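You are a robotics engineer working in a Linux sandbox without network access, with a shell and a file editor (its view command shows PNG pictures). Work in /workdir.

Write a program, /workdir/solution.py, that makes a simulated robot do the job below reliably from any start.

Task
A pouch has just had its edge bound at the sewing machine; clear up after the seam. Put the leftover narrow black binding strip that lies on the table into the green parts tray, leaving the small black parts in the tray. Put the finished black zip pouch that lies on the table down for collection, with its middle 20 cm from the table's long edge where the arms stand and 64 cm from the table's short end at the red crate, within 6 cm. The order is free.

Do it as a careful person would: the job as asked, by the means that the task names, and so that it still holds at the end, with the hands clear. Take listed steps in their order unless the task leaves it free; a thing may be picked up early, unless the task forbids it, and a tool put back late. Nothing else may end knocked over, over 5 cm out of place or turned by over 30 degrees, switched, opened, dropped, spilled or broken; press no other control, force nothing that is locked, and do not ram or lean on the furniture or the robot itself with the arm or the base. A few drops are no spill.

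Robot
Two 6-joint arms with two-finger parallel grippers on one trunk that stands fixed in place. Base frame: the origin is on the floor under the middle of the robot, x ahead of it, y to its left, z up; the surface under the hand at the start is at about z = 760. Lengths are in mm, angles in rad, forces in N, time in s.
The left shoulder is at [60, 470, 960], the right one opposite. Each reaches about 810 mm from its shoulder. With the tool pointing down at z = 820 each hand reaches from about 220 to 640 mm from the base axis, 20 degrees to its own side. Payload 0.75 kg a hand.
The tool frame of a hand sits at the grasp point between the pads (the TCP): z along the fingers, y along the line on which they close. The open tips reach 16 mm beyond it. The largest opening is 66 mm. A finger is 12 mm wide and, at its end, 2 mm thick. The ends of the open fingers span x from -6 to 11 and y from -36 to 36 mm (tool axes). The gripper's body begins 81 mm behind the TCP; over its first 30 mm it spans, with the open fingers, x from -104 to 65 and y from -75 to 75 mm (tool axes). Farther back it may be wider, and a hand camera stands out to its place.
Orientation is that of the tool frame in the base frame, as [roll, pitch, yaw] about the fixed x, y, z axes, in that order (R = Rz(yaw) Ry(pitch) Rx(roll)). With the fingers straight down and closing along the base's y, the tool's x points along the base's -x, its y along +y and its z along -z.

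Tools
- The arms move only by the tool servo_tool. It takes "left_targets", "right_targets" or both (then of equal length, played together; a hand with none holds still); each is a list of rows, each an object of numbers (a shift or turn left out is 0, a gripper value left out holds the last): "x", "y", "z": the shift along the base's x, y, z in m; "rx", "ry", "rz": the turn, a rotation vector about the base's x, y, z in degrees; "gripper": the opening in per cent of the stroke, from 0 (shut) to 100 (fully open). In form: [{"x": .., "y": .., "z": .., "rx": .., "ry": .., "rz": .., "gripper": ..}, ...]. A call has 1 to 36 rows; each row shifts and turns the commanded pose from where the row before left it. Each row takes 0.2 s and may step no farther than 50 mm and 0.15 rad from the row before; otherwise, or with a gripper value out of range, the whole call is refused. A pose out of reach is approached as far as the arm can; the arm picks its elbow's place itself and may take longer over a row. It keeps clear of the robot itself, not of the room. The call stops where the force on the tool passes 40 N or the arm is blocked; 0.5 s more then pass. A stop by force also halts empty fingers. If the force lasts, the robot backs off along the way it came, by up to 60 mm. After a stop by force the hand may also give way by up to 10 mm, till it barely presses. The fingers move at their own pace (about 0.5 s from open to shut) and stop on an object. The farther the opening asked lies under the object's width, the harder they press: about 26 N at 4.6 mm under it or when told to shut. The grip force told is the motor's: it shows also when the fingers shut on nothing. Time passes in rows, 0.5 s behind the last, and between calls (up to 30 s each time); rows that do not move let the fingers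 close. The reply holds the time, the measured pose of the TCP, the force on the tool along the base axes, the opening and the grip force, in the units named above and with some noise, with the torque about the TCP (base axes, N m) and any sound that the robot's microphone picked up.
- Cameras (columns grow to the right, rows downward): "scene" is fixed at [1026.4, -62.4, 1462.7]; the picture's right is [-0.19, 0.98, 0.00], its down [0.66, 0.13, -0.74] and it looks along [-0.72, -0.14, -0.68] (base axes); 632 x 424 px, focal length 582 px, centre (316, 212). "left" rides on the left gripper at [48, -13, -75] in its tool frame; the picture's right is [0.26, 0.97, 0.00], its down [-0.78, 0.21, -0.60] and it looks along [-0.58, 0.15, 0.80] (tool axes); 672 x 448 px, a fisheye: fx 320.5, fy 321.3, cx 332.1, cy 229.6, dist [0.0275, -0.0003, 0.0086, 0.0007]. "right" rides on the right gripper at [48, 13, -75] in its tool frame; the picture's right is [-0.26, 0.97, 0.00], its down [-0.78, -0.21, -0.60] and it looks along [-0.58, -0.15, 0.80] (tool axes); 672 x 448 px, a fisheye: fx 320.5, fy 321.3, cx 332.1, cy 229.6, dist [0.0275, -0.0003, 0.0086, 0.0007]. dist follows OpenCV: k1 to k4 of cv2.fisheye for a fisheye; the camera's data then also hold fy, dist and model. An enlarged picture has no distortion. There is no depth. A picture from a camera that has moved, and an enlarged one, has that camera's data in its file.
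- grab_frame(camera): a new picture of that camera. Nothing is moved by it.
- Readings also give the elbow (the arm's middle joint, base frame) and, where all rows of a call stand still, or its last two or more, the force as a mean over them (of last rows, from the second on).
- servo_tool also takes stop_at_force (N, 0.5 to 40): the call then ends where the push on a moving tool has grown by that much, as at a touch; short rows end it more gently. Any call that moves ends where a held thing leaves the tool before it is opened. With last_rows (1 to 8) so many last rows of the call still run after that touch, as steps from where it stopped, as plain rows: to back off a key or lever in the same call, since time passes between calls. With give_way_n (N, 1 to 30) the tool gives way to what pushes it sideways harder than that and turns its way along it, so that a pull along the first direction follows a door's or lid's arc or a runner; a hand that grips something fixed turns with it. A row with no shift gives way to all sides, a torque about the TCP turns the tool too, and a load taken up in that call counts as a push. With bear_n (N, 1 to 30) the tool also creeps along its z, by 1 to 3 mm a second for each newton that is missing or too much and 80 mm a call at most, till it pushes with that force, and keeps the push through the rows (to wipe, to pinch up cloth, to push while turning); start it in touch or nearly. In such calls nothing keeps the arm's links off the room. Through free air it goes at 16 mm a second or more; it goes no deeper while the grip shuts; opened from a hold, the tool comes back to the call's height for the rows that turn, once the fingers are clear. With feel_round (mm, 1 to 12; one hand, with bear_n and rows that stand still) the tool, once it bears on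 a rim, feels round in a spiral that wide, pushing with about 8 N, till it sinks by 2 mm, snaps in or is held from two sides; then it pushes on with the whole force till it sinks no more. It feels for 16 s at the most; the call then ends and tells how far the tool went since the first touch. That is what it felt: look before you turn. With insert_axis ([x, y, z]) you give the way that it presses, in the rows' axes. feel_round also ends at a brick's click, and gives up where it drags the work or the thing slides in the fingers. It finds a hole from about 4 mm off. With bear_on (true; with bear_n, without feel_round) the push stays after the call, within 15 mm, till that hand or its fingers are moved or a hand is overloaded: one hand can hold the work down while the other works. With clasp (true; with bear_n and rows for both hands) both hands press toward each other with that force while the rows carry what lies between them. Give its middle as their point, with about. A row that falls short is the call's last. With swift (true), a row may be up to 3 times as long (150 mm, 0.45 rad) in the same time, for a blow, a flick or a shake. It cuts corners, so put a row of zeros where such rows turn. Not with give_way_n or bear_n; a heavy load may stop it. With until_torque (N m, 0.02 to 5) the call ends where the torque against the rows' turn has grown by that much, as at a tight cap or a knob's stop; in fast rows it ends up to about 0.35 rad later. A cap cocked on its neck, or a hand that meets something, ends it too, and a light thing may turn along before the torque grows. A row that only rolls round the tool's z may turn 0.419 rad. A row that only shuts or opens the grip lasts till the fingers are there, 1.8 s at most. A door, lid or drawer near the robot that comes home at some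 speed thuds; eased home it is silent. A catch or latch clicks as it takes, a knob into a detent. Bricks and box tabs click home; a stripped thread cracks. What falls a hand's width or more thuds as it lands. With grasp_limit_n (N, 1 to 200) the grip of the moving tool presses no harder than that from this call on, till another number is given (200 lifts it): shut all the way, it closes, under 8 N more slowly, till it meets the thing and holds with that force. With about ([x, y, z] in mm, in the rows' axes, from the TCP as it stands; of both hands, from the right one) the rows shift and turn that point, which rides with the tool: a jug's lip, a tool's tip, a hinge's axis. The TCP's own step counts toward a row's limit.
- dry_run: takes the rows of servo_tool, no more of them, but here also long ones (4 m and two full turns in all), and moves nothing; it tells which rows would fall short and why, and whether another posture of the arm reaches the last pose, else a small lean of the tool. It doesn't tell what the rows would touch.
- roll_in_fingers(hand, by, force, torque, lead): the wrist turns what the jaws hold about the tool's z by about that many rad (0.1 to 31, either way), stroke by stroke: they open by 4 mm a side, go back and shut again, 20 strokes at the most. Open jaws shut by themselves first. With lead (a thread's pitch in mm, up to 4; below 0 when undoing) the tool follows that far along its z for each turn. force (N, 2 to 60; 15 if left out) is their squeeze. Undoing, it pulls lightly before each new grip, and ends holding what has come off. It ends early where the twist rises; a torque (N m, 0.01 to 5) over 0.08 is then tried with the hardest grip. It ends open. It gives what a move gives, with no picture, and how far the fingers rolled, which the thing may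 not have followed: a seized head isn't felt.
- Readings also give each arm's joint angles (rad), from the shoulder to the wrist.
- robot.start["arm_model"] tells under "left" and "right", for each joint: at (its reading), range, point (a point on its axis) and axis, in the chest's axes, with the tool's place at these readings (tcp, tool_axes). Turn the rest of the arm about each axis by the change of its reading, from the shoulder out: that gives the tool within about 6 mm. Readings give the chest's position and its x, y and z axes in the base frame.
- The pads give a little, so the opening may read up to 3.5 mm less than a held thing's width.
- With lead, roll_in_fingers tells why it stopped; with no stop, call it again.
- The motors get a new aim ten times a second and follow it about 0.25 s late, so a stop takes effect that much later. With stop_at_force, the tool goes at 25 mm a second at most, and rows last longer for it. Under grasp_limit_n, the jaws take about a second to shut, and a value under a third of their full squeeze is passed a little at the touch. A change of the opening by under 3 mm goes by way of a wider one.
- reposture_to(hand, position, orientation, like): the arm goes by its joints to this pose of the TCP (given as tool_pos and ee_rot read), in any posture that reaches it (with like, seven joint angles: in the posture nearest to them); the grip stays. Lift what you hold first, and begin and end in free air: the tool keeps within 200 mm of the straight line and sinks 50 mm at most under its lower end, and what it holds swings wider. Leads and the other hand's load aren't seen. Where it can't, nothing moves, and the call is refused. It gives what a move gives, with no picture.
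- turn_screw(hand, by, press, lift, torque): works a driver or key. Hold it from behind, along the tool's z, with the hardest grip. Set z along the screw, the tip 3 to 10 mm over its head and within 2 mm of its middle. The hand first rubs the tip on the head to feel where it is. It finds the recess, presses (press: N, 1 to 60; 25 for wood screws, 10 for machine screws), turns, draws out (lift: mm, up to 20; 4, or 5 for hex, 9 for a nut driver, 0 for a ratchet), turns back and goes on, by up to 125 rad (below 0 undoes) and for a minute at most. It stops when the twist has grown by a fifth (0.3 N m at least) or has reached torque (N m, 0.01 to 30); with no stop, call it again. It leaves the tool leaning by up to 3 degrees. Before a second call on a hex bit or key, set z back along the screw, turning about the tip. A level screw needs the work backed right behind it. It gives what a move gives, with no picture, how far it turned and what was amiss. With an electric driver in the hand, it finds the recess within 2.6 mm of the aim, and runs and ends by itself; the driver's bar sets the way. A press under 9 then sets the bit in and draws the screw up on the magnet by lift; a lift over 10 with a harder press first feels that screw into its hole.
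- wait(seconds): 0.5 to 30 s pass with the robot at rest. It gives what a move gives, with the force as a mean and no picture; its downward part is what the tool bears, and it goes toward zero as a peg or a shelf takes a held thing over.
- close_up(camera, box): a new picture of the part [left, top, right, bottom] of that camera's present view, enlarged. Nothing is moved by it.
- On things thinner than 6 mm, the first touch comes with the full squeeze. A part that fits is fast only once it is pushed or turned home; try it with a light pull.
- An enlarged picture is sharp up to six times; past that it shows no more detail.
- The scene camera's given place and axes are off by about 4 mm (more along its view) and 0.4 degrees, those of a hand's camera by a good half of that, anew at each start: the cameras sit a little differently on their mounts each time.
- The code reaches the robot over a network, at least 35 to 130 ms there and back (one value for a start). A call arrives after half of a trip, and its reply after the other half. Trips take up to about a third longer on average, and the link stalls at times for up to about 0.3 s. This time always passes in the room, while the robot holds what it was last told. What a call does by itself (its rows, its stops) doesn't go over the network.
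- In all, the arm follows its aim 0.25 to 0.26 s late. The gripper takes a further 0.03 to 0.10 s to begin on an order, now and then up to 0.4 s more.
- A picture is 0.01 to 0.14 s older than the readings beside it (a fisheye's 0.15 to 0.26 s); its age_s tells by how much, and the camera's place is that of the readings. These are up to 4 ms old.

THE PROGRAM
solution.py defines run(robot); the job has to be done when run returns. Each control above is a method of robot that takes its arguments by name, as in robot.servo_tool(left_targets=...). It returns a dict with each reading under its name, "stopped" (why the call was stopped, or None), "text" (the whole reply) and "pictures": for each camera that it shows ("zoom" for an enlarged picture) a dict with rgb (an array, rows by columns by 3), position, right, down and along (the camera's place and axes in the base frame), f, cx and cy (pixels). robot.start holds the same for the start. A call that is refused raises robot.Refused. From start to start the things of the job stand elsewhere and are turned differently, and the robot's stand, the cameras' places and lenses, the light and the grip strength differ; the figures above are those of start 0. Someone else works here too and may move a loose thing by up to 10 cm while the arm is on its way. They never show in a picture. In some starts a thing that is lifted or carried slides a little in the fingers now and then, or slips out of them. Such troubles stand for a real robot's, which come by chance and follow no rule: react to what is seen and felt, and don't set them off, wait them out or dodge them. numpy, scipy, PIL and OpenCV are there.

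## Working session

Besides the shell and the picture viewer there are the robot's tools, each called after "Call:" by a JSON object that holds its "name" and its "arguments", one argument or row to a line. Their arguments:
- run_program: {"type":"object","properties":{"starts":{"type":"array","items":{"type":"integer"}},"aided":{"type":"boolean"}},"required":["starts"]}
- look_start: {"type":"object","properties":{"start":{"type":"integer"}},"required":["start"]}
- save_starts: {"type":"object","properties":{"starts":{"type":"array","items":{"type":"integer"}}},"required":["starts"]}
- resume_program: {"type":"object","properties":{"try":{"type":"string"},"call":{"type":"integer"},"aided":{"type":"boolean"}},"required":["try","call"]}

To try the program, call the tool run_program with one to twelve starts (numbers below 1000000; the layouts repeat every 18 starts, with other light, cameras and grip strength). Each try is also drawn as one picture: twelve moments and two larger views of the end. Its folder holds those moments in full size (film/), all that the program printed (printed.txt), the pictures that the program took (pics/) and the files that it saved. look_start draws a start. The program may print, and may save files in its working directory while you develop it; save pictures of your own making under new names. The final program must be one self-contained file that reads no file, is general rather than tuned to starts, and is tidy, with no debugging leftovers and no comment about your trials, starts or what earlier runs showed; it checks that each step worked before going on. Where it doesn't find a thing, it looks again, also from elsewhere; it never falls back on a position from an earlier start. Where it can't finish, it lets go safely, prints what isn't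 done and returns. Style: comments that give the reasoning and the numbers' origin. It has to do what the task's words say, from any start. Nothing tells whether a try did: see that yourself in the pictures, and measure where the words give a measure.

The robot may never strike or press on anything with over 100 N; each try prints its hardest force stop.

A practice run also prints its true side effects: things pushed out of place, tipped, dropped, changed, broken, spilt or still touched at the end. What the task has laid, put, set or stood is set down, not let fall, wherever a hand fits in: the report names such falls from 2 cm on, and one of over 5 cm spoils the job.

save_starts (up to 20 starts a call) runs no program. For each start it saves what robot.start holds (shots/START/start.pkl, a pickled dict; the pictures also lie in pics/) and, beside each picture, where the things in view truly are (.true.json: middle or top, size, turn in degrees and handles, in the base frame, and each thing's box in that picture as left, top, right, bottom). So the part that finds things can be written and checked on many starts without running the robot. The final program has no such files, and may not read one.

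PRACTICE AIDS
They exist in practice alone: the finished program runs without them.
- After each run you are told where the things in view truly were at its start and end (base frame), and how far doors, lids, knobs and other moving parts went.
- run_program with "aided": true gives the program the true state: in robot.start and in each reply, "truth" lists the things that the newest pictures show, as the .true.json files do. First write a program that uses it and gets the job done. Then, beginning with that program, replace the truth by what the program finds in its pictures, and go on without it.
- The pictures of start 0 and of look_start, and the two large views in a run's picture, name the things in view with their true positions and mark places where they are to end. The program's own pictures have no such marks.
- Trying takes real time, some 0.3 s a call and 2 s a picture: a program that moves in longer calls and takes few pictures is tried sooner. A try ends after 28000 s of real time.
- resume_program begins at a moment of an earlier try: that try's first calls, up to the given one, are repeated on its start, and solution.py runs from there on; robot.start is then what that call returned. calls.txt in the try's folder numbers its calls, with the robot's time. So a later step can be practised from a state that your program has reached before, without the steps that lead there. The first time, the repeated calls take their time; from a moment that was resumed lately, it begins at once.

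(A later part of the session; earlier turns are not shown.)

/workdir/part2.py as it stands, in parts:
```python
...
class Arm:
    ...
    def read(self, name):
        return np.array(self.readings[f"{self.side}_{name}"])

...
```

```bash
cd /workdir && cat part2.py
```

```text
def guess_table(views):
    """A first table outline, from the longest edges that face the robot and its right."""
    points, normals = [], []
    for view in views:
        rays, to_white = view.edges([BLACK, RED])
        ground = view.hit(rays, TABLE_Z)
        level = np.cross(np.cross(UP, to_white @ view.axes), UP)[:, :2]
        near = (np.abs(ground - [550, -300]) < [450, 800]).all(axis=1)
        points.append(ground[near])
        normals.append(unit(level[near]))
    points, normals = np.concatenate(points), np.concatenate(normals)

    def longest(normal):
        """The length and the offset of the longest line whose white side lies in that direction."""
        keep = normals @ direction(normal) > np.cos(np.radians(8))
        cell = 20.0
        cells = np.unique(np.round(points[keep] @ Box(0, normal, 0).axes.T / cell), axis=0)
        offsets, counts = np.unique(cells[:, 0], return_counts=True)
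        return max(zip(counts * cell, offsets * cell), default=(0, 0))

    heading = max(range(-20, 21), key=lambda h: longest(h)[0] + longest(h + 90)[0])
    (edge_length, edge), (end_length, end) = longest(heading), longest(heading + 90)
    if min(edge_length, end_length) < 200:
        return None
    return Box(([edge, end] + TABLE_SIZE / 2) @ Box(0, heading, 0).axes, heading, TABLE_SIZE)


def guess_tray(views):
    """The place where the tray's rectangle covers the most green and the least bare table."""
    step = 4.0
    xy = grid([100, -800], [900, 700], step)
    seen = [view.top_down(xy, (TABLE_Z + RIM_Z) / 2) for view in views]
    evidence = np.sum([(c == GREEN) * 1.0 - (c == WHITE) for c in seen], axis=0).astype(np.float32)
    offsets = grid([-120, -120], [121, 121], step)
    best, tray = 0.2 * TRAY_SIZE.prod() / step ** 2, None
    for heading in range(0, 180, 4):
        shape = Box(np.zeros(2), heading, TRAY_SIZE).outside(offsets) < 0
        score = cv2.filter2D(evidence, -1, shape.astype(np.float32), borderType=cv2.BORDER_CONSTANT)
        if score.max() > best:
            best = score.max()
            tray = Box(xy.reshape(-1, 2)[score.argmax()], heading, TRAY_SIZE, RIM_Z)
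    return tray


def fit_outlines(boxes, outlines, spreads, gates):
    """Adjust boxes, and the errors of cameras, till the outlines in the pictures fit.

    outlines: (index of the box, Outline, name of the camera). spreads: for each camera to be
    calibrated, the usual size of its error terms. Returns the boxes and the errors.
    """
    scale = np.concatenate([np.tile([60.0, 60.0, 20.0], len(boxes)), *spreads.values()])
    cuts = np.cumsum([3] * len(boxes) + [len(s) for s in spreads.values()])[:-1]

    def apply(x):
        parts = np.split(x * scale, cuts)
        errors = dict(zip(spreads, parts[len(boxes):]))
        for _, outline, camera in outlines:
            if camera in errors:
                outline.view.correct(errors[camera])
        return [box.moved(by) for box, by in zip(boxes, parts)], errors

    def residuals(x, gate):
        moved, _ = apply(x)
        misfit = np.concatenate([outline.misfit(moved[k]) for k, outline, _ in outlines])
        # Cauchy's loss ignores stray edges; the divisor allows for the play in the joints, which
        # shifts all the pixels of one picture alike.
        robust = np.sign(misfit) * gate / 4 * np.sqrt(np.log1p((4 * misfit / gate) ** 2))
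        return np.concatenate([robust / max(0.5, gate / 3), x])

    x = np.zeros(len(scale))
    for gate in gates:
        moved, _ = apply(x)
        for k, outline, _ in outlines:
            outline.match(moved[k], gate)
        x = least_squares(residuals, x, args=(gate,), max_nfev=15).x
    return apply(x)


def find_tray(views):
    """The tray, if enough of a long and of a short side show to fix its place."""
    tray = guess_tray(views)
    if tray is None:
        return None
    outlines = [(0, Outline(view, white_inside=False), None) for view in views]
    (tray,), _ = fit_outlines([tray], outlines, {}, gates=(4, 2, 1))
    support = sum(outline.support() for _, outline, _ in outlines)
    return tray if min(support[0] + support[2], support[1] + support[3]) >= 4 else None


def crate_end(views, table):
    """-1 or 1: the short end of the table beyond which the red crate shows; None if it doesn't."""
    beyond = grid([-TABLE_SIZE[0] / 2, 10], [TABLE_SIZE[0] / 2, 500], 10.0) + [0, TABLE_SIZE[1] / 2]
    red = {end: max((view.top_down(table.centre + (beyond * [1, end]) @ table.axes) == RED).sum()
                    for view in views) for end in (-1, 1)}
    end = max(red, key=red.get)
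    return end if red[end] > 50 else None


@dataclass
class Patch:
    """A black patch, seen from above."""
    points: np.ndarray
    area: float
    width: float   # of the largest circle in it
    whole: bool    # table or tray shows nearly all round it

    @property
    def hull(self):
        return cv2.convexHull(self.points.astype(np.float32))[:, 0]

    @property
    def centre(self):
        moments = cv2.moments(self.hull)
        return np.array([moments["m10"], moments["m01"]]) / moments["m00"]

    @property
    def heading(self):
        return long_axis(self.points)

    def ends(self, heading):
        return np.percentile(self.points @ direction(heading), [0.3, 99.7])

    def course(self, xy):
        """The point of the patch's middle line next to xy, and the line's heading there."""
        near = self.points[np.linalg.norm(self.points - xy, axis=1) < 32]
        if len(near) < 60:
            return None
        middle, heading = near.mean(axis=0), long_axis(near)
        return middle + (xy - middle) @ direction(heading) * direction(heading), heading


def long_axis(points):
    return heading_of(np.linalg.svd(points - points.mean(axis=0), full_matrices=False)[2][0])


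def black_patches(views, free, tray, z=TABLE_Z):
    """What is black on the free part of the table or in the tray, taken to lie at the height z."""
    step = 2.0
    xy = grid(free.centre - free.size / 2 - 100, free.centre + free.size / 2 + 100, step)
    seen = np.array([view.top_down(xy, z) for view in views])
    # What any view shows bare is bare: that removes the black arms from joint views.
    bare = np.isin(seen, [WHITE, OTHER, GREEN]).any(axis=0)
    in_tray = tray.outside(xy) < -3
    on_table = np.any([free.outside(view.ground(xy, z)) < -8 for view in views], axis=0)
    # Opening drops hairlines and the thin frames of the small parts; filling takes in the label.
    black = ndimage.binary_opening((seen == BLACK).any(axis=0) & ~bare & (on_table | in_tray))
    labels, _ = ndimage.label(black | ndimage.binary_fill_holes(black) & ~in_tray)
    known = bare | in_tray & (seen != UNSEEN).any(axis=0)
    patches = []
    for k in np.flatnonzero(np.bincount(labels.ravel())[1:] * step ** 2 > 800) + 1:
        mask = (labels == k).astype(np.uint8)
        ring = cv2.dilate(mask, np.ones((5, 5))) > cv2.dilate(mask, np.ones((3, 3)))
        width = 2 * step * cv2.distanceTransform(mask, cv2.DIST_L2, 5).max()
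        patches.append(Patch(xy[mask > 0], mask.sum() * step ** 2, width, known[ring].mean() > 0.93))
    return patches


def over_rim(view, tray):
    """Whether something black runs from inside the tray to more than 6 mm beyond its rim."""
    xy = grid(tray.centre - 130, tray.centre + 130, 1.0)
    outside = tray.outside(xy)
    black = ndimage.binary_opening(view.top_down(xy, RIM_Z) == BLACK, iterations=2)
    labels, count = ndimage.label(black & (np.abs(outside) < 8))
    return any(outside[labels == k].min() < -6 and outside[labels == k].max() > 6
               for k in range(1, count + 1))


def find_strip(patches):
    """The long narrow patch; one that shows whole goes before a part of something."""
    narrow = [p for p in patches if 12 < p.width < 45 and np.ptp(p.ends(p.heading)) > 60]
    for patch in narrow:
        patch.whole &= patch.area > 0.5 * STRIP_SIZE.prod()
    return max(narrow, key=lambda p: (p.whole, p.area), default=None)


def find_pouch(patches):
    """The broad patch; one that shows whole goes before a part of something."""
    broad = [p for p in patches if p.width > 45 and p.area > 0.15 * POUCH_AREA]
    for patch in broad:
        patch.whole &= 0.4 < cv2.contourArea(patch.hull) / POUCH_AREA < 1.5
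    return max(broad, key=lambda p: (p.whole, p.area), default=None)


# ---------------------------------------------------------------------------------------------
# Arms
# ---------------------------------------------------------------------------------------------

# Usual errors: an arm's six joint readings (degrees) and its tool's place (mm), as fitted to
# pictures of known edges; the scene camera's turn and place, from the robot's description.
ARM_SPREAD = np.array([1.0, 0.8, 0.9, 2.8, 1.6, 2.6, 4.0, 4.0, 4.0])
SCENE_SPREAD = np.array([0.3, 0.3, 0.3, 4.0, 4.0, 4.0])
# From the arm model: the wrist lies 216 behind the fingertips and at most 606 from the shoulder.
# Over the last 30 of that, the arm sags and its friction reads as a large force.
WRIST = 216.0
REACH = 578.0


def attitude(heading, lean=0.0, side_lean=0.0):
    """Tool axes: fingers down, closing across the heading, tips leaning along it and to its left."""
    return (Rotation.from_euler("ZXY", [heading, side_lean, -lean], degrees=True).as_matrix()
            @ np.diag([-1.0, 1.0, -1.0]))


class Arm:
    """One arm, moved by the true place of its fingertips."""

    def __init__(self, robot, side, readings):
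        self.robot, self.side, self.readings = robot, side, readings
        self.model = robot.start["arm_model"][side]
        self.chest = np.array(robot.start["chest position"])
        self.shoulder = self.chest + self.model["point"][1]
        self.error = np.zeros(len(ARM_SPREAD))
        self.fingers = None  # where the open fingers cover the hand camera's picture

    def read(self, name):
        return np.array(self.readings[f"{self.side}_{name}"])

    def reaches(self, tips, axes):
        return np.linalg.norm(tips - WRIST * axes[:, 2] - self.shoulder) < REACH

    def bearing(self, xy):
        return heading_of(xy - self.shoulder[:2])

    def outward(self, xy, heading):
        """Of the two headings of a line through xy, the one that leads away from the shoulder."""
        return self.bearing(xy) + wrap(heading - self.bearing(xy), 180)

    def heading(self, tips, axes):
        """A pose's heading, counted on from its bearing as the last joint has to turn."""
        return self.bearing(tips[:2]) + wrap(heading_of(-axes[:, 0]) - self.bearing(tips[:2]))

    def vantage(self, xy, heading, height):
        """The steepest pose in reach that shows xy just above the gap between the fingertips."""
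        sight = np.array([-37.0, 13.0 if self.side == "left" else -13.0, 91.0])
        for lean in range(-10, 60, 5):
            axes = attitude(heading, lean)
            ray, camera = axes @ sight, axes @ [48.0, -sight[1], -91.0]
            tips = at(xy, TABLE_Z) - camera - ray * (height + camera[2]) / -ray[2]
            if self.reaches(tips, axes):
                return lean, tips, axes
        return None

    def error_effect(self):
        """The matrix from the error terms to the tool's turn and shift in the present posture."""
        tcp, rotation, shift, columns = self.read("tool_pos"), np.eye(3), self.chest, []
        for now, then, point, axis in zip(self.read("joint angles"), self.model["at"],
                                          np.array(self.model["point"]), self.model["axis"]):
            if not np.any(axis):
                continue
            lever = tcp - (rotation @ point + shift)
            columns.append(np.append(rotation @ axis, np.radians(np.cross(rotation @ axis, lever))))
            step = turn(np.degrees(now - then) * np.array(axis))
            rotation, shift = rotation @ step, shift + rotation @ (point - step @ point)
        tool = Rotation.from_euler("xyz", self.read("ee_rot")).as_matrix()
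        return np.hstack([np.transpose(columns), np.vstack([np.zeros((3, 3)), tool])])

    def pose(self):
        """The fingertips' true place and the tool's true axes."""
        effect = self.error_effect() @ self.error
        axes = turn(effect[:3]) @ Rotation.from_euler("xyz", self.read("ee_rot")).as_matrix()
        return self.read("tool_pos") + effect[3:] + TIP * axes[:, 2], axes

    def view(self, picture):
        view = View(picture)
        view.pivot, view.error_effect = self.read("tool_pos"), self.error_effect()
        view.correct(self.error)
        if self.fingers is not None and self.read("opening") > FULL_OPENING - 3:
            view.classes[self.fingers] = UNSEEN
        return view

    def learn_fingers(self, views):
        """The fingers are what stays dark in all pictures, from the fingertips' row on."""
        tips, axes = self.pose()
        ends = tips + np.outer([-1, 1], axes[:, 1]) * FULL_OPENING / 2 + 12 * axes[:, 0]
        dark = np.all([np.isin(view.classes, [BLACK, OTHER, UNSEEN]) for view in views], axis=0)
        dark[:int(views[-1].project(ends)[:, 1].min())] = False
        self.fingers = ndimage.binary_dilation(ndimage.binary_opening(dark, iterations=1),
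                                               iterations=5)
        for view in views:
            view.classes[self.fingers] = UNSEEN

    def look(self):
        return self.view(self.robot.grab_frame(camera=self.side)["pictures"][self.side])

    def servo(self, rows, **options):
        """Play rows; returns why they were stopped, if they were."""
        try:
            reply = self.robot.servo_tool(**{f"{self.side}_targets": rows}, **options)
        except self.robot.Refused as reason:
            raise Trouble(f"a move was refused: {reason}")
        self.readings.update(reply)
        return reply["stopped"]

    def glide(self, shift, rotation=(0, 0, 0), step=30.0, **options):
        """Shift and turn the commanded pose evenly, by step mm or 6 degrees a row at most."""
        count = int(np.ceil(max(np.linalg.norm(shift) / step, np.linalg.norm(rotation) / 6, 1)))
        values = np.append(np.divide(shift, 1000), rotation) / count
        row = dict(zip(("x", "y", "z", "rx", "ry", "rz"), values.tolist()))
        for done in range(0, count, 36):
            stopped = self.servo([row] * min(36, count - done), **options)
            if stopped:
                return stopped
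        return None

    def move(self, tips, axes=None, step=30.0, within=10.0):
        """Bring the fingertips there. Friction holds the arm short, so the rest is asked again."""
        now, now_axes = self.pose()
        axes = now_axes if axes is None else axes
        # A wide swing starts the way that does not lead through the last joint's stop.
        swing = self.heading(tips, axes) - self.heading(now, now_axes)
        if abs(swing) > 140:
            self.move((now + tips) / 2, turn(UP * swing / 2) @ now_axes, step, within=30)
        for _ in range(5):
            now, now_axes = self.pose()
            rotation = Rotation.from_matrix(axes @ now_axes.T).as_rotvec(degrees=True)
            if np.linalg.norm(tips - now) < within and np.linalg.norm(rotation) < within / 2:
                return
            stopped = self.glide(tips - now - TIP * (axes - now_axes)[:, 2], rotation, step)
            if stopped:
                raise Trouble(f"the {self.side} hand was {stopped}")
        if np.linalg.norm(tips - self.pose()[0]) > within + 8:
            raise Trouble(f"the {self.side} hand does not get to {np.round(tips)}")

    def rise(self, z):
        tips, _ = self.pose()
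        if tips[2] < z - 15:
            self.move(at(tips[:2], z), step=15, within=15)

    def travel(self, tips, axes, within=15.0):
        """Go there by a way that stays over everything on the free part of the table."""
        self.rise(CLEAR_Z)
        if tips[2] < CLEAR_Z:
            self.move(at(tips[:2], CLEAR_Z), axes, step=40, within=25)
        self.move(tips, axes, step=40, within=within)

    def park(self):
        """Out of the other arm's way, with the camera on the middle of the table."""
        left = np.sign(self.shoulder[1])
        self.travel(np.array([330.0, 420.0 * left, 1000.0]), attitude(-70 * left, 10), within=30)

    def touch_down(self):
        """Lower the hand till the fingertips stop following, and return their height.

        Friction spoils the force reading, but a hand that sinks follows its aim to within 1 mm,
        once up to 25 mm have gone into reversing the joints. Each mm that it lags then presses
        with 1.5 N. Only 2 mm are left of that, so that the fingers can slide as they shut.
        """
        lags, sinking = [0.0], False
        for _ in range(50):
            before = self.pose()[0][2]
            step = np.clip(before - TABLE_Z - 8, 4, 10)
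            if self.glide([0, 0, -step], step=4):
                break
            lags.append(step - (before - self.pose()[0][2]))
            sinking |= lags[-1] < 0.3 * step
            if lags[-1] > 0.65 * step and (sinking or sum(lags) > 30):
                self.glide([0, 0, lags[-1] + max(lags[-2], 0) - 2])
                break
        return self.pose()[0][2]

    def open_to(self, opening):
        """A stop by force halts the fingers and eases the hand, so then they are told again."""
        for _ in range(2):
            if not self.servo([{"gripper": 100 * opening / FULL_OPENING}, {"x": 0.0}]):
                return

    @property
    def holds(self):
        """Shut on nothing the opening reads 0; on the strip 1.2 to 2.3, on the pouch 2 to 4.5."""
        return 0.5 < self.read("opening") < 15

    def let_go(self, opening):
        """Open the hand, after lowering what it holds so that this cannot fall, and lift it clear."""
        if self.holds and self.pose()[0][2] > RIM_Z:
            self.touch_down()
        if self.read("opening") < opening - 3:
            self.open_to(opening)
        self.rise(CLEAR_Z)
        if self.read("opening") < FULL_OPENING - 3:
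            self.open_to(FULL_OPENING)
```

```bash
cd /workdir && cat part3.py; cat dbg.py
```

```text
# ---------------------------------------------------------------------------------------------
# Plans for the strip
# ---------------------------------------------------------------------------------------------

STRADDLE = 40.0          # the opening over the strip: 9 mm to spare on each side of it
RELEASE = 32.0           # frees the creased strip and keeps the fingers off the tray's walls
TWIST = 13.0             # the crease of a pinch turns the strip to the left by 5 to 20 degrees
LEANS = range(0, 46, 5)  # the strip and the tray lie at the edge of reach; leaning extends it


def body_clearance(axes):
    """How far the gripper's body, by the robot's description, stays above the fingertips."""
    return min(axes[2] @ [x, y, -81 - TIP] for x in (-104, 65) for y in (-75, 75))


@dataclass
class Grip:
    """A pinch across the strip, shift mm ahead of its middle."""
    arm: Arm
    point: np.ndarray
    heading: float
    shift: float = 0.0
    in_tray: bool = False

    def leans(self):
        return [lean for lean in LEANS
                if self.arm.reaches(at(self.point, TABLE_Z), attitude(self.heading, lean))]


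@dataclass
class Carry:
    """A grip, and how the hand then lays the strip along a place: the tray or bare table."""
    grip: Grip
    place: Box
    lean: float
    side_lean: float
    onward: "Carry" = None  # after a carry to bare table, the one from there into the tray

    @property
    def heading(self):
        return self.grip.arm.outward(self.place.centre, self.place.heading)

    @property
    def axes(self):
        return attitude(self.heading - TWIST, self.lean, self.side_lean)

    @property
    def slant(self):
        return self.lean + abs(self.side_lean)

    def path(self):
        """The fingertips' way down.

        The strip is as long as the tray. Held at its middle, its ends hang up to 45 mm down and
        span 170, so they pass the rim, and slide out to the walls as the middle comes down to
        9 mm over the small parts. Held off its middle, the longer end is laid first.
        """
        hang = min(45 + 1.4 * abs(self.grip.shift), 90)
        last = TABLE_Z + (9 if self.onward else 17) + 0.3 * abs(self.side_lean)
        stages = (0, RIM_Z + hang + 30), (0, RIM_Z + hang + 3), (0.6, RIM_Z + 22), (1, last)
        # The hanging ends lie a little behind and to the left of the fingertips.
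        offset = np.array([4 - 0.17 * self.lean, -8])
        frame = replace(self.place, heading=self.heading)
        return [at(frame.centre + (offset + [part * self.grip.shift, 0]) @ frame.axes, z)
                for part, z in stages]


def grips_on(strip, arms, tray):
    """Where the fingers can straddle the strip with no wall of the tray between or under them."""
    for arm, shift in itertools.product(arms, (0, -20, 20, -40, 40, -60, 60, -75, 75)):
        along = arm.outward(strip.centre, strip.heading)
        ahead = strip.points @ direction(along) - strip.ends(along).mean()
        section = strip.points[np.abs(ahead - shift) < 4]
        course = strip.course(section.mean(axis=0)) if len(section) else None
        if course is None:
            continue
        point, heading = course[0], along + wrap(course[1] - along, 180)
        clearance = tray.outside(Box(point, heading, np.array([24, STRADDLE + 8])).points(4.0))
        if clearance.min() > 4 or clearance.max() < -7:
            yield Grip(arm, point, heading, shift, in_tray=clearance.max() < 0)


def plan_carry(grip, place, onward=None):
    """The most upright way to lay the strip there, with the lean that it is taken with."""
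    options = [Carry(grip, place, lean, side_lean, onward)
               for lean in grip.leans() for side_lean in (0, 8, -8, 16, -16)]
    for carry in sorted(options, key=lambda option: option.slant):
        path, axes = carry.path(), carry.axes
        if body_clearance(axes) > 19 and all(grip.arm.reaches(tips, axes) for tips in path):
            return carry
    return None


def plan_into_tray(grips, tray):
    carries = [plan_carry(grip, tray) for grip in grips if grip.shift == 0 and not grip.in_tray]
    return min(filter(None, carries), key=lambda carry: carry.slant, default=None)


def plan_relay(grips, arms, tray, places):
    """A carry to that one of the places from which the strip goes on into the tray best."""
    onwards = [plan_into_tray([Grip(arm, place.centre, arm.outward(place.centre, place.heading))
                               for arm in arms], tray) for place in places]
    routes = sorted((pair for pair in zip(onwards, places) if pair[0]), key=lambda p: p[0].slant)
    # On the table the middle is the best hold. In the tray it is next to the rim, where the strip
    # stands clear of the small parts.
    grips = sorted((grip for grip in grips if grip.leans()), key=lambda grip: (
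        grip.in_tray, -tray.outside(grip.point) if grip.in_tray else abs(grip.shift)))
    for most_slant, grip, (onward, place) in itertools.product((30, 60), grips, routes):
        carry = plan_carry(grip, place, onward) if grip.leans()[0] <= most_slant else None
        if carry and carry.slant <= most_slant:
            return carry
    return None


# ---------------------------------------------------------------------------------------------
# The job
# ---------------------------------------------------------------------------------------------

ATTEMPTS = 8

# Fingertips, heading and lean for the survey. The first two rounds show the table's edges and the
# tray to each hand, in postures different enough to tell its errors apart; the others are spare.
SURVEY = [{"right": ([330, -480, 990], -20, -10), "left": ([380, 100, 990], -60, 10)},
          {"left": ([280, 250, 1030], 0, -10), "right": ([330, -200, 1030], 30, 0)},
          {"left": ([330, 480, 1020], 40, 0), "right": ([380, -100, 990], 60, 10)},
          {"right": ([330, -560, 1020], -50, 0), "left": ([330, 200, 1030], -30, 0)}]


class Job:
    def __init__(self, robot):
        self.robot = robot
        readings = dict(robot.start)
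        self.arms = [Arm(robot, side, readings) for side in ("right", "left")]
        self.scene_error = np.zeros(len(SCENE_SPREAD))
        self.free = self.tray = self.pouch_place = None
        self.overview = []

    # ----- The survey -----

    def look_round(self):
        scene = View(self.robot.grab_frame(camera="scene")["pictures"]["scene"])
        scene.correct(self.scene_error)
        return {"scene": scene, **{arm.side: arm.look() for arm in self.arms}}

    def survey(self):
        """Find the table, the tray and the cameras' errors, from more poses if need be."""
        arms, pictures = {arm.side: arm for arm in self.arms}, self.robot.start["pictures"]
        rounds = [{"scene": View(pictures["scene"]),
                   **{side: arm.view(pictures[side]) for side, arm in arms.items()}}]
        for poses in SURVEY:
            for side, (tips, heading, lean) in poses.items():
                arms[side].travel(np.array(tips, float), attitude(heading, lean), within=30)
            rounds.append(self.look_round())
            if len(rounds) >= 3 and self.calibrate(rounds):
                return
        raise Trouble("the table, the crate and the tray were not all found")

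    def calibrate(self, rounds):
        """Fit the table, the tray and the errors to the pictures; False if too little shows."""
        for arm in self.arms:
            arm.learn_fingers([views[arm.side] for views in rounds])
        every = [view for views in rounds for view in views.values()]
        boxes, outlines = [guess_table(every)], []
        if boxes[0] is None:
            return False
        for views in rounds:
            outlines += [(0, Outline(view, True), name) for name, view in views.items()]
            tray = guess_tray(views.values())  # anew for each round: someone may move it
            if tray is not None:
                outlines += [(len(boxes), Outline(view, False), name)
                             for name, view in views.items()]
                boxes.append(tray)
        spreads = {"scene": SCENE_SPREAD, "right": ARM_SPREAD, "left": ARM_SPREAD}
        boxes, errors = fit_outlines(boxes, outlines, spreads, gates=(8, 5, 3, 1.5, 1))
        table, end = boxes[0], crate_end(every, boxes[0])
        support = sum(outline.support() for k, outline, _ in outlines if k == 0)
        if end is None or len(boxes) == 1 or min(support[2], support[2 - end]) < 20:
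            return False
        inward = np.array([[1], [-end]]) * table.axes
        corner = table.centre - TABLE_SIZE / 2 @ inward
        self.free = Box(corner + FREE_SIZE / 2 @ inward, table.heading, FREE_SIZE)
        self.pouch_place = corner + POUCH_PLACE @ inward
        self.tray, self.overview, self.scene_error = boxes[-1], every, errors["scene"]
        for arm in self.arms:
            arm.error = errors[arm.side]
        return True

    # ----- Looking for things -----

    def make_room(self, arm):
        for other in self.arms:
            if other is not arm:
                other.park()

    def look_at(self, xy, heading, height, worker=None):
        """A picture of a place, steep and along the heading if it can be.

        The arm that is to work there takes it if it can, since its errors then partly cancel.
        """
        options = []
        for arm in self.arms:
            for crosswise, turned in enumerate((arm.outward(xy, heading), arm.bearing(xy))):
                pose = arm.vantage(xy, turned, height)
                if pose is not None:
                    options.append((pose[0] + 30 * crosswise - 100 * (arm is worker), arm, pose))
        if not options:
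            raise Trouble(f"no hand can look at {np.round(xy)}")
        _, arm, (_, tips, axes) = min(options, key=lambda option: option[0])
        self.make_room(arm)
        arm.travel(tips, axes, within=20)
        return arm.look()

    def patches(self, *views, z=TABLE_Z):
        return black_patches(views, self.free, self.tray, z)

    def glimpse(self, find):
        """Where the survey shows a thing: whole to one hand, or else in all pictures together."""
        for view in reversed(self.overview):
            patch = None if view.fisheye is None else find(self.patches(view))
            if patch and patch.whole:
                return patch
        return find(self.patches(*self.overview))

    def search(self, find, hint, height, worker=None):
        """Look at the hint and then all over the table, closing in on what shows only in part."""
        sweep = [self.free.moved(np.append(y * self.free.axes[1], 0)) for y in (170, -80, 380, -330)]
        for place in [hint] * (hint is not None) + sweep:
            for glance in range(3):
                view = self.look_at(place.centre, place.heading, height + 40 * glance, worker)
                place = find(self.patches(view))
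                if place is None:
                    break
                if place.whole:
                    return place
            worker = None
        raise Trouble("it is nowhere to be seen")

    def look_at_tray(self, worker=None):
        """Measure the tray anew from close by, and return that picture."""
        for glance in range(4):
            heading = self.tray.heading + 25 * (glance // 2)
            view = self.look_at(self.tray.centre, heading, 190 + 20 * glance, worker)
            tray = find_tray([view])
            aimed = tray is not None and np.linalg.norm(tray.centre - self.tray.centre) < 25
            self.tray = tray or find_tray(self.look_round().values()) or self.tray
            if aimed:
                return view
        raise Trouble("the tray is not to be seen")

    def tray_has_moved(self):
        """Check the tray with all cameras as they stand; these agree on it to within 10 mm."""
        tray = find_tray(self.look_round().values())
        if tray is None or (np.linalg.norm(tray.centre - self.tray.centre) < 15
                            and abs(wrap(tray.heading - self.tray.heading, 180)) < 8):
            return False
        self.tray = tray
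        return True

    # ----- The strip -----

    def stow_strip(self):
        hint, worker = self.glimpse(find_strip), None
        if hint and hint.whole:
            worker = self.plan(hint).grip.arm
        for attempt in range(ATTEMPTS):
            strip = self.search(find_strip, hint, 170, worker)
            carry = self.plan(strip)
            arm = carry.grip.arm
            if not carry.onward:
                self.look_at_tray(arm)
                carry = plan_carry(carry.grip, self.tray) or self.plan(strip, [carry.grip])
            try:
                self.pinch_strip(strip, carry, attempt)
                carry = self.lay_strip(strip, carry)
                worker = (carry.onward or carry).grip.arm
            except Trouble as trouble:
                print("Strip, to be tried again:", trouble)
                worker = arm
            tips, axes = arm.pose()
            hint = Box(tips[:2], arm.heading(tips, axes), STRIP_SIZE)
            arm.let_go(RELEASE)
            if self.tray.outside(tips[:2]) < STRIP_SIZE[0] / 2 and self.strip_is_in():
                return
        raise Trouble("it is still not in the tray")

    def plan(self, strip, grips=None):
        """Straight into the tray if one arm can do that, or else by way of a bare place."""
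        grips = grips or list(grips_on(strip, self.arms, self.tray))
        carry = (plan_into_tray(grips, self.tray)
                 or plan_relay(grips, self.arms, self.tray, list(self.bare_places(strip))))
        if carry is None:
            raise Trouble("no hand can take it from where it lies")
        return carry

    def bare_places(self, strip):
        """Places within reach of both arms with 25 mm of bare table all round the strip."""
        for xy in grid([360, -180], [541, 181], 30.0).reshape(-1, 2):
            for heading in range(-60, 61, 20):
                place = Box(xy, heading, STRIP_SIZE + 50)
                points = place.points(18.0)
                if self.free.outside(points).max() > 0 or self.tray.outside(points).min() < 0:
                    continue
                bare = np.any([view.top_down(points) == WHITE for view in self.overview], axis=0)
                own = np.linalg.norm(points[:, None] - strip.points[::10], axis=-1).min(axis=1) < 20
                if (bare | own).all():
                    yield place

    def pinch_strip(self, strip, carry, attempt):
        """Straddle the strip with both fingertips on the table, and shut them."""
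        grip, arm = carry.grip, carry.grip.arm
        axes = attitude(grip.heading, carry.lean)
        self.make_room(arm)
        arm.travel(at(grip.point, TABLE_Z + 55), axes, within=6)
        point = self.strip_under_hand(strip, grip, attempt)
        arm.open_to(STRADDLE)
        if grip.in_tray:
            # The fingertips stay over the small parts, which stand 8 mm over the table.
            arm.move(at(point, TABLE_Z + 13), axes, step=6, within=3.5)
        else:
            arm.move(at(point, TABLE_Z + 25), axes, step=10, within=5)
            # A leaning fingertip stands on its edge, 6 mm from its middle.
            too_high = arm.touch_down() - TABLE_Z - 6 * np.sin(np.radians(carry.lean))
            if abs(too_high) > 14:
                raise Trouble("the fingers did not come down on the table")
            arm.error[-1] += too_high  # the touch tells the height better than the pictures did
        arm.open_to(0)
        if not arm.holds:
            raise Trouble("the pinch is empty")
        if grip.in_tray and arm.read("opening") > 3:
            raise Trouble("the pinch has caught a small part too")

    def strip_under_hand(self, strip, grip, attempt):
        """The point to pinch as seen from just above it; someone may have moved the strip."""
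        flat = self.tray.outside(strip.points).min() > 0
        for patch in self.patches(grip.arm.look(), z=TABLE_Z + 15 * grip.in_tray):
            course = patch.course(grip.point)
            if course is None or patch.width > 45:
                continue
            slid = flat * abs(patch.ends(grip.heading)[1] - strip.ends(grip.heading)[1])
            if (np.linalg.norm(course[0] - grip.point) < 15 and slid < 30 * (1 + attempt)
                    and abs(wrap(course[1] - grip.heading, 180)) < 20):
                return course[0]
        raise Trouble("it is no longer where it was seen")

    def lay_strip(self, strip, carry):
        """Carry the strip over and down, ready to be let go; returns the carry as it was done."""
        arm = carry.grip.arm
        arm.rise(carry.path()[0][2])
        self.carry_to(arm, carry.path()[0], carry.axes, step=20, within=10)
        if self.tray_has_moved():
            carry = self.plan(strip, [carry.grip])
            self.carry_to(arm, carry.path()[0], carry.axes, step=20, within=10)
        for tips in carry.path()[1:]:
            self.carry_to(arm, tips, carry.axes, step=10, within=4.5)
        return carry

    def strip_is_in(self):
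        """Whether the tray shows the strip, less what its walls may hide, and none over the rim."""
        view = self.look_at_tray()
        area = sum(patch.area for patch in self.patches(view, z=RIM_Z)
                   if self.tray.outside(patch.centre) < 0 and np.ptp(patch.ends(patch.heading)) > 55)
        return area > 0.35 * STRIP_SIZE.prod() and not over_rim(view, self.tray)

    @staticmethod
    def carry_to(arm, tips, axes, step, within):
        if arm.holds:
            arm.move(tips, axes, step, within)
        if not arm.holds:
            raise Trouble("it has slipped out of the fingers")

    # ----- The pouch -----

    def place_pouch(self):
        hint = self.glimpse(find_pouch)
        for attempt in range(ATTEMPTS):
            pouch = self.search(find_pouch, hint, 300)
            # Half the tolerance is left for the errors of the pictures, which reach 15 mm.
            if np.linalg.norm(pouch.centre - self.pouch_place) < PLACE_TOLERANCE / 2:
                return
            arm, axes = self.plan_pouch(pouch, attempt)
            try:
                self.pinch_pouch(pouch, arm, axes)
                # The pouch hangs 55 mm under the fingertips, so this carries it just clear.
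                for xy, height in ((pouch.centre, 75), (self.pouch_place, 75), (self.pouch_place, 15)):
                    self.carry_to(arm, at(xy, TABLE_Z + height), axes, step=12, within=8)
            except Trouble as trouble:
                print("Pouch, to be tried again:", trouble)
            hint = replace(self.free, centre=arm.pose()[0][:2])
            arm.let_go(FULL_OPENING)
        raise Trouble("it is still not at its place")

    def plan_pouch(self, pouch, attempt):
        """The most upright hand that reaches both places; later attempts pinch from other sides."""
        for lean, arm in itertools.product(LEANS, self.arms):
            for heading in ((0, 0, 35, -35)[attempt % 4], arm.bearing(pouch.centre)):
                axes = attitude(heading, lean)
                if all(arm.reaches(at(xy, z), axes) for xy in (pouch.centre, self.pouch_place)
                       for z in (TABLE_Z, CLEAR_Z)):
                    return arm, axes
        raise Trouble("no hand can take it from where it lies")

    def pinch_pouch(self, pouch, arm, axes):
        """Press the open fingers on the pouch's middle and gather the cloth between them."""
        self.make_room(arm)
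        arm.travel(at(pouch.centre, TABLE_Z + 60), axes, within=8)
        # The label and the glare take up to a fifth of the pouch.
        seen = arm.look().top_down(pouch.points, TABLE_Z + 10)
        if (seen == BLACK).sum() < 0.6 * (seen != UNSEEN).sum():
            raise Trouble("it is no longer where it was seen")
        if arm.touch_down() > TABLE_Z + 20:
            raise Trouble("the fingers did not come down on the table")
        arm.open_to(0)
        if not arm.holds:
            raise Trouble("the pinch is empty")

    # ----- The end -----

    def clear_hands(self):
        for arm in self.arms:
            arm.let_go(RELEASE)
            arm.park()


def attempt_step(what, step):
    try:
        step()
    except Trouble as trouble:
        print(f"Not done: {what}: {trouble}")
        return False
    return True


def run(robot):
    job = Job(robot)
    # The strip goes first, because it lies where the pouch is to go.
    if attempt_step("finding the way to the strip and the pouch", job.survey):
        attempt_step("putting the strip into the tray", job.stow_strip)
        attempt_step("putting the pouch down for collection", job.place_pouch)
    attempt_step("taking the hands clear", job.clear_hands)


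import pickle as _pk, time as _tm
_LOG=[]
class _Spy:
    def __init__(s,r): s._r=r; s.start=r.start; s.Refused=r.Refused; _LOG.append(('start',{},r.start))
    def __getattr__(s,n):
        f=getattr(s._r,n)
        def g(**k):
            r=f(**k); _LOG.append((n,k,r)); return r
        return g
_NOTES=[]; _EV=[]
def _fmt(x):
    if isinstance(x,(np.ndarray,float)): return str(np.round(x,1))
    if isinstance(x,Arm): return x.side
    if isinstance(x,Box): return f'Box({np.round(x.centre)},{x.heading:.1f})'
    if isinstance(x,Patch): return f'Patch({np.round(x.centre)},{x.heading:.0f},a{x.area:.0f},w{x.width:.0f},{x.whole})'
    if isinstance(x,Carry): return f'Carry({x.grip.arm.side},{np.round(x.grip.point)},s{x.grip.shift},{"T" if x.grip.in_tray else ""}h{x.grip.heading:.0f},l{x.lean},{x.side_lean},to {"tray" if x.place.top>761 else "table"}{np.round(x.place.centre)}h{x.heading:.0f})'
    if isinstance(x,View): return 'view'
    if isinstance(x,(list,dict)): return '..'
    if callable(x): return x.__name__
    return str(x)
def note(*a): _NOTES.append(f'[{len(_LOG)-1}] '+' '.join(_fmt(x) for x in a))
def truth(name):
    for n,k,r in _LOG[::-1]:
        for t in r.get('truth') or []:
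            if name in t['name']: return t
_JOB=[]
def _wrap(name):
    f=getattr(Job,name)
    def g(self,*a,**k):
        _JOB[:]=[self]; i=len(_LOG)-1; t=_tm.process_time()
        try: r=f(self,*a,**k)
        except Exception as e: note(name,*a,'from',i,'RAISED',repr(e)); raise
        note(name,*a,'from',i,'->',r,*([self.tray] if 'tray' in name or name=='calibrate' else []),*([self.pouch_place] if name=='calibrate' else []),f'cpu{_tm.process_time()-t:.1f}')
        _EV.append((name,i,len(_LOG)-1,_fmt(r),self.tray and (self.tray.centre,self.tray.heading)))
        return r
    setattr(Job,name,g)
for _n in vars(Job).copy():
    if not _n.startswith('_') and callable(getattr(Job,_n)) and _n not in('patches','nearer','make_room','look_round','look_at','carry_to','bare_places'): _wrap(_n)
_run=run
def run(robot):
    try: _run(_Spy(robot))
    finally:
        j=_JOB[0] if _JOB else None
        st=j and dict(free=j.free and (j.free.centre,j.free.heading),scene=j.scene_error,err={a.side:a.error for a in j.arms},fingers={a.side:a.fingers for a in j.arms},place=j.pouch_place,ev=_EV)
        _pk.dump(_LOG,open('log.pkl','wb')); _pk.dump(st,open('state.pkl','wb')); open('notes.txt','w').write('\n'.join(_NOTES)+'\n')
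```

```bash
cd /workdir && cat part1.py part2.py part3.py dbg.py > solution.py && python -c "import ast;ast.parse(open('solution.py').read())" && cat summ.py && cat sl.py && cat pics.py
```

```text
import sys,glob,re
from sl import *
def loc(T,p):
    b=Box(np.array(T['centre'][:2]),T['yaw'],TRAY_SIZE); return b
for d in sorted(glob.glob(f'runs/{sys.argv[1]}_start*'),key=lambda d:int(d.split('start')[1])):
    L,S,rd,arms=load(d); N=open(d+'/notes.txt').read().split('\n'); out=d.split('start')[1]+f' L{int(d.split("start")[1])%18}:'
    last={}
    def T(i,name):
        for n,k,r in L[i::-1]:
            t=tr(r,name)
            if t: return t
    def state(i):
        t,s=T(i,'green parts'),T(i,'binding'); b=Box(np.array(t['centre'][:2]),t['yaw'],TRAY_SIZE); return b,s
    for ln in N:
        m=re.match(r'\[(\d+)\] (\w+) (.*)',ln)
        if not m: continue
        i,name,rest=int(m[1]),m[2],m[3]
        if 'RAISED' in rest: out+=f'\n   {name} {rest[rest.index("RAISED"):][:110]}'
        if name=='pinch_strip':
            h='right' if '(right' in rest else 'left'; rd.clear()
            for n,k,r in L[:i+1]: rd.update(r)
            out+=f'\n  [{i}] {h[0]} '+re.search(r'\],(s.*?)\[',rest)[1]+f" open {rd[h+'_opening']}"
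            hd=float(re.search(r'\]h(-?\d+)\)',rest)[1])
        if name=='lay_strip' and 'to tray' in rest and T(i,'binding'):
            a=int(re.search(r'from (\d+)',rest)[1]); rd.clear(); done=False
            for j,(n,k,r) in enumerate(L[:i+1]):
                rd.update(r)
                if j>a+2 and n=='servo_tool':
                    b,s=state(j); b.heading=hd+wrap(b.heading-hd,180); p,_=arms[h].pose()
                    if p[2]<848 and not done and b.outside(p[:2])<0:
                        done=True; e=sorted([np.append(b.local(x[:2]),x[2]-p[2]) for x in ends(s)],key=lambda x:x[0]); out+=f' hang {e[0].round().astype(int)} {e[1].round().astype(int)}'
            b,s=state(min(i+6,len(L)-1)); b.heading=hd+wrap(b.heading-hd,180); e=sorted([np.append(b.local(x[:2]),x[2]) for x in ends(s)],key=lambda x:x[0])
            out+=f" end {e[0].round().astype(int)} {e[1].round().astype(int)} top {s['top_z']:.0f} o{rd[h+'_opening']}"
        if name=='strip_is_in': out+=' in='+rest.split()[3]
        if name=='tray_has_moved' and 'True' in rest: out+=' TRAYMOVED'
        if name=='pinch_pouch':
            rd.clear()
            for n,k,r in L[:i+1]: rd.update(r)
            out+=f"\n  [{i}] pouch open {rd['right_opening']}"
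    if T(0,'back strip'):
        top=T(0,'back strip')['top']; p=T(len(L)-1,'pouch'); out+=f" off {(np.array(p['centre'][:2])-[top[0]+68,top[1]-70]).round()} top {p['top_z']:.0f}"
    out+=f" stops {[i for i,(n,k,r) in enumerate(L) if r.get('stopped')]}"
    print(out)
import pickle,sys,numpy as np
exec(open('part1.py').read()+open('part2.py').read())
def load(d):
    L=pickle.load(open(d+'/log.pkl','rb')); S=pickle.load(open(d+'/state.pkl','rb'))
    class R: start=L[0][2]
    rd={}; arms={h:Arm(R,h,rd) for h in('right','left')}
    for h in arms: arms[h].error=S['err'][h]; arms[h].fingers=S['fingers'][h]
    return L,S,rd,arms
def tr(r,name):
    for t in r.get('truth') or []:
        if name in t['name']: return t
def ends(t):
    c=np.array(t['corners']); d=np.linalg.norm(c-c[0],axis=1); k=np.argsort(d); return c[k[:2]].mean(0),c[k[2:]].mean(0)
if __name__=='__main__':
    d,a,b=sys.argv[1],int(sys.argv[2]),int(sys.argv[3]); L,S,rd,arms=load(d); thing=sys.argv[4] if len(sys.argv)>4 else 'binding'
    for i,(n,k,r) in enumerate(L[:b+1]):
        rd.update(r)
        if i<a: continue
        if n!='servo_tool': print(i,n,k.get('camera')); continue
        h='right' if 'right_targets' in k else 'left'; rows=k[h+'_targets']; s=np.round([1000*sum(x.get(c,0) for x in rows) for c in 'xyz']).astype(int)
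        p,R=arms[h].pose(); t=tr(r,thing); e=''
        if t and thing=='binding':
            e=sorted(ends(t),key=lambda x:np.linalg.norm(x-p)); e=f"{(e[0]-p).round().astype(int)} {(e[1]-p).round().astype(int)} top{t['top_z']:.0f}"
        elif t and 'corners' in t: e=f"{t['centre']} top{t['top_z']:.0f} low{min(c[2] for c in t['corners']):.0f}"
        elif t: e=f"{t['centre']} {t.get('yaw')}"
        print(i,h[0],len(rows),s,p.round(1),Rotation.from_matrix(R@np.diag([-1,1,-1])).as_euler('ZXY',degrees=True).round(1),'F',np.round(r[h+'_contact_force']).astype(int),r[h+'_opening'],'STOP' if r['stopped'] else '',e)
import sys,pickle,cv2,numpy as np
from sl import *
from mont import mont
PAL=np.array([[80,0,80],[128,128,128],[255,255,255],[0,0,0],[0,200,0],[0,0,255]],np.uint8)
def view_at(d,i):
    L,S,rd,arms=load(d)
    for n,k,r in L[:i+1]: rd.update(r)
    cam=L[i][1]['camera']; pic=L[i][2]['pictures'][cam]
    if cam=='scene': v=View(pic); v.correct(S['scene']); return v
    return arms[cam].view(pic)
if __name__=='__main__':
    ims=[]; cls='-c' in sys.argv; args=[a for a in sys.argv[1:] if a!='-c']
    for a in args[2:]:
        d,i=a.split(':'); v=view_at('runs/'+d,int(i)); im=v.rgb[...,::-1].copy(); cv2.putText(im,a,(5,20),0,.6,(0,255,255),2); ims.append(im)
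        if cls: ims.append(PAL[v.classes])
    mont(ims,int(args[0]),'v/a.png',float(args[1]))
```

Call:
{"name": "run_program", "arguments": {
  "starts": [126],
  "aided": true
}}

```text
start 126: the program ran to its end; ended at 171 s after 104 calls; force stops 0; side effects: none; picture: runs/011_start126/film.png
truly, at the start (base frame, mm): binding strip at the needle middle [498.0, -119.0, 761.0]; green parts tray middle [451.0, 47.0, 775.0], turned 8.0 degrees; pouch at the needle middle [570.0, -440.0, 766.0]; table back strip top [382.0, -130.0, 760.0], turned 90.0 degrees; black strap slider middle [418.0, 69.0, 766.0], turned 119.0 degrees; black strap slider middle [425.0, 17.0, 766.0], turned 8.0 degrees; black strap slider middle [467.0, 76.0, 766.0], turned 156.0 degrees; black strap slider middle [474.0, 24.0, 766.0], turned 45.0 degrees; black strap slider middle [517.0, 83.0, 766.0], turned -167.0 degrees; black strap slider middle [524.0, 31.0, 766.0], turned 82.0 degrees; hand brush middle [428.0, 309.0, 799.0], turned 90.0 degrees
truly, at the end (base frame, mm): binding strip at the needle middle [453.0, 37.0, 772.0]; green parts tray middle [451.0, 47.0, 775.0], turned 8.0 degrees; pouch at the needle middle [440.0, -184.0, 765.0]; table back strip top [382.0, -130.0, 760.0], turned 90.0 degrees; hand brush middle [428.0, 309.0, 799.0], turned 90.0 degrees; red thread cone middle [610.0, 365.0, 890.0], turned 90.0 degrees; black strap slider middle [418.0, 69.0, 766.0], turned 119.0 degrees; black strap slider middle [467.0, 76.0, 766.0], turned 156.0 degrees
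truly, parts that move: bobbin winder latch turns from -35 (shut) to 10 (open) degrees: -35 at the start, -35 to -35 on the way, -35 at the end; bobbin winder spindle turns from 0 (shut) to 360 (open) degrees: 0 at the start, 0 to 0 on the way, 0 at the end; presser foot lifter turns from 0 (shut) to 85 (open) degrees: 84.5 at the start, 84.5 to 84.5 on the way, 84.5 at the end; foot pressure knob turns from -180 (shut) to 180 (open) degrees: 0 at the start, 0 to 0 on the way, 0 at the end; needle lamp switch turns from -40 (shut) to 40 (open) degrees: -40 at the start, -40 to -40 on the way, -40 at the end; presser foot slides from 0 (shut) to 14 (open) mm: 11.7 at the start, 11.7 to 11.7 on the way, 11.7 at the end; bobbin cover plate slides from 0 (shut) to 58 (open) mm: 0 at the start, 0 to 0 on the way, 0 at the end; needle bar slides from -1 (shut) to 34 (open) mm: 0 at the start, 0 to 0 on the way, 0 at the end
```

```bash
cd /workdir && cat runs/011_start126/notes.txt; cat runs/011_start126/printed.txt; python summ.py 011
```

```text
[10] calibrate .. from 10 -> True Box([446.  48.],8.2) [ 444.8 -197.9] cpu14.4
[10] survey from 0 -> None cpu15.8
[10] glimpse find_strip from 10 -> Patch([ 492. -120.],-3,a3844,w21,True) cpu0.3
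[10] plan Patch([ 492. -120.],-3,a3844,w21,True) from 10 -> Carry(right,[ 494. -119.],s0,h-4,l15,16,to tray[446.  48.]h8) cpu0.0
[13] search find_strip Patch([ 492. -120.],-3,a3844,w21,True) 170 right from 10 -> Patch([ 493. -119.],-4,a3968,w21,True) cpu0.3
[13] plan Patch([ 493. -119.],-4,a3968,w21,True) from 13 -> Carry(right,[ 494. -118.],s0,h-5,l15,16,to tray[446.  48.]h8) cpu0.0
[15] look_at_tray right from 13 -> view Box([446.  47.],8.4) cpu0.7
[18] strip_under_hand Patch([ 493. -119.],-4,a3968,w21,True) Grip(arm=<<run_path>.Arm object at 0x7f20d3e11940>, point=array([ 493.54978037, -118.3289933 ]), heading=np.float64(-4.86643125474923), shift=0, in_tray=np.False_) 0 from 17 -> [ 493.4 -119.6] cpu0.3
[28] pinch_strip Patch([ 493. -119.],-4,a3968,w21,True) Carry(right,[ 494. -118.],s0,h-5,l15,16,to tray[446.  47.]h8) 0 from 15 -> None cpu0.4
[35] tray_has_moved from 32 -> False Box([446.  47.],8.4) cpu1.2
[39] lay_strip Patch([ 493. -119.],-4,a3968,w21,True) Carry(right,[ 494. -118.],s0,h-5,l15,16,to tray[446.  47.]h8) from 28 -> Carry(right,[ 494. -118.],s0,h-5,l15,16,to tray[446.  47.]h8) cpu1.2
[47] look_at_tray from 43 -> view Box([445.  47.],8.2) cpu0.7
[47] strip_is_in from 43 -> True cpu0.9
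[47] stow_strip from 10 -> None cpu4.0
[47] glimpse find_pouch from 47 -> Patch([ 574. -449.],22,a31008,w86,True) cpu0.4
[50] search find_pouch Patch([ 574. -449.],22,a31008,w86,True) 300 from 47 -> Patch([ 576. -444.],-9,a44836,w204,True) cpu0.3
[50] plan_pouch Patch([ 576. -444.],-9,a44836,w204,True) 0 from 50 -> (<<run_path>.Arm object at 0x7f20d3e11940>, array([[-1.,  0.,  0.],
       [ 0.,  1.,  0.],
       [ 0.,  0., -1.]])) cpu0.0
[63] pinch_pouch Patch([ 576. -444.],-9,a44836,w204,True) right [[-1.  0.  0.]
 [ 0.  1.  0.]
 [ 0.  0. -1.]] from 50 -> None cpu0.3
[79] search find_pouch Box([ 447. -195.],0.5) 300 from 72 -> Patch([ 405. -188.],-0,a44452,w201,True) cpu0.8
[79] plan_pouch Patch([ 405. -188.],-0,a44452,w201,True) 1 from 79 -> (<<run_path>.Arm object at 0x7f20d3e11940>, array([[-1.,  0.,  0.],
       [ 0.,  1.,  0.],
       [ 0.,  0., -1.]])) cpu0.0
[92] pinch_pouch Patch([ 405. -188.],-0,a44452,w201,True) right [[-1.  0.  0.]
 [ 0.  1.  0.]
 [ 0.  0. -1.]] from 79 -> None cpu0.2
[103] search find_pouch Box([ 447. -197.],0.5) 300 from 100 -> Patch([ 441. -189.],1,a44180,w200,True) cpu0.4
[103] place_pouch from 47 -> None cpu2.6
[104] clear_hands from 103 -> None cpu0.0
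126 L0:
  [28] r s0,h-5,l15,16,to tray open 2.0 hang [-84  -2 -36] [ 81 -19 -41] end [-97  -4 764] [ 95 -23 764] top 781 o2.0 in=True
  [63] pouch open 8.2
  [92] pouch open 3.3 off [-10.  16.] top 792 stops []
```

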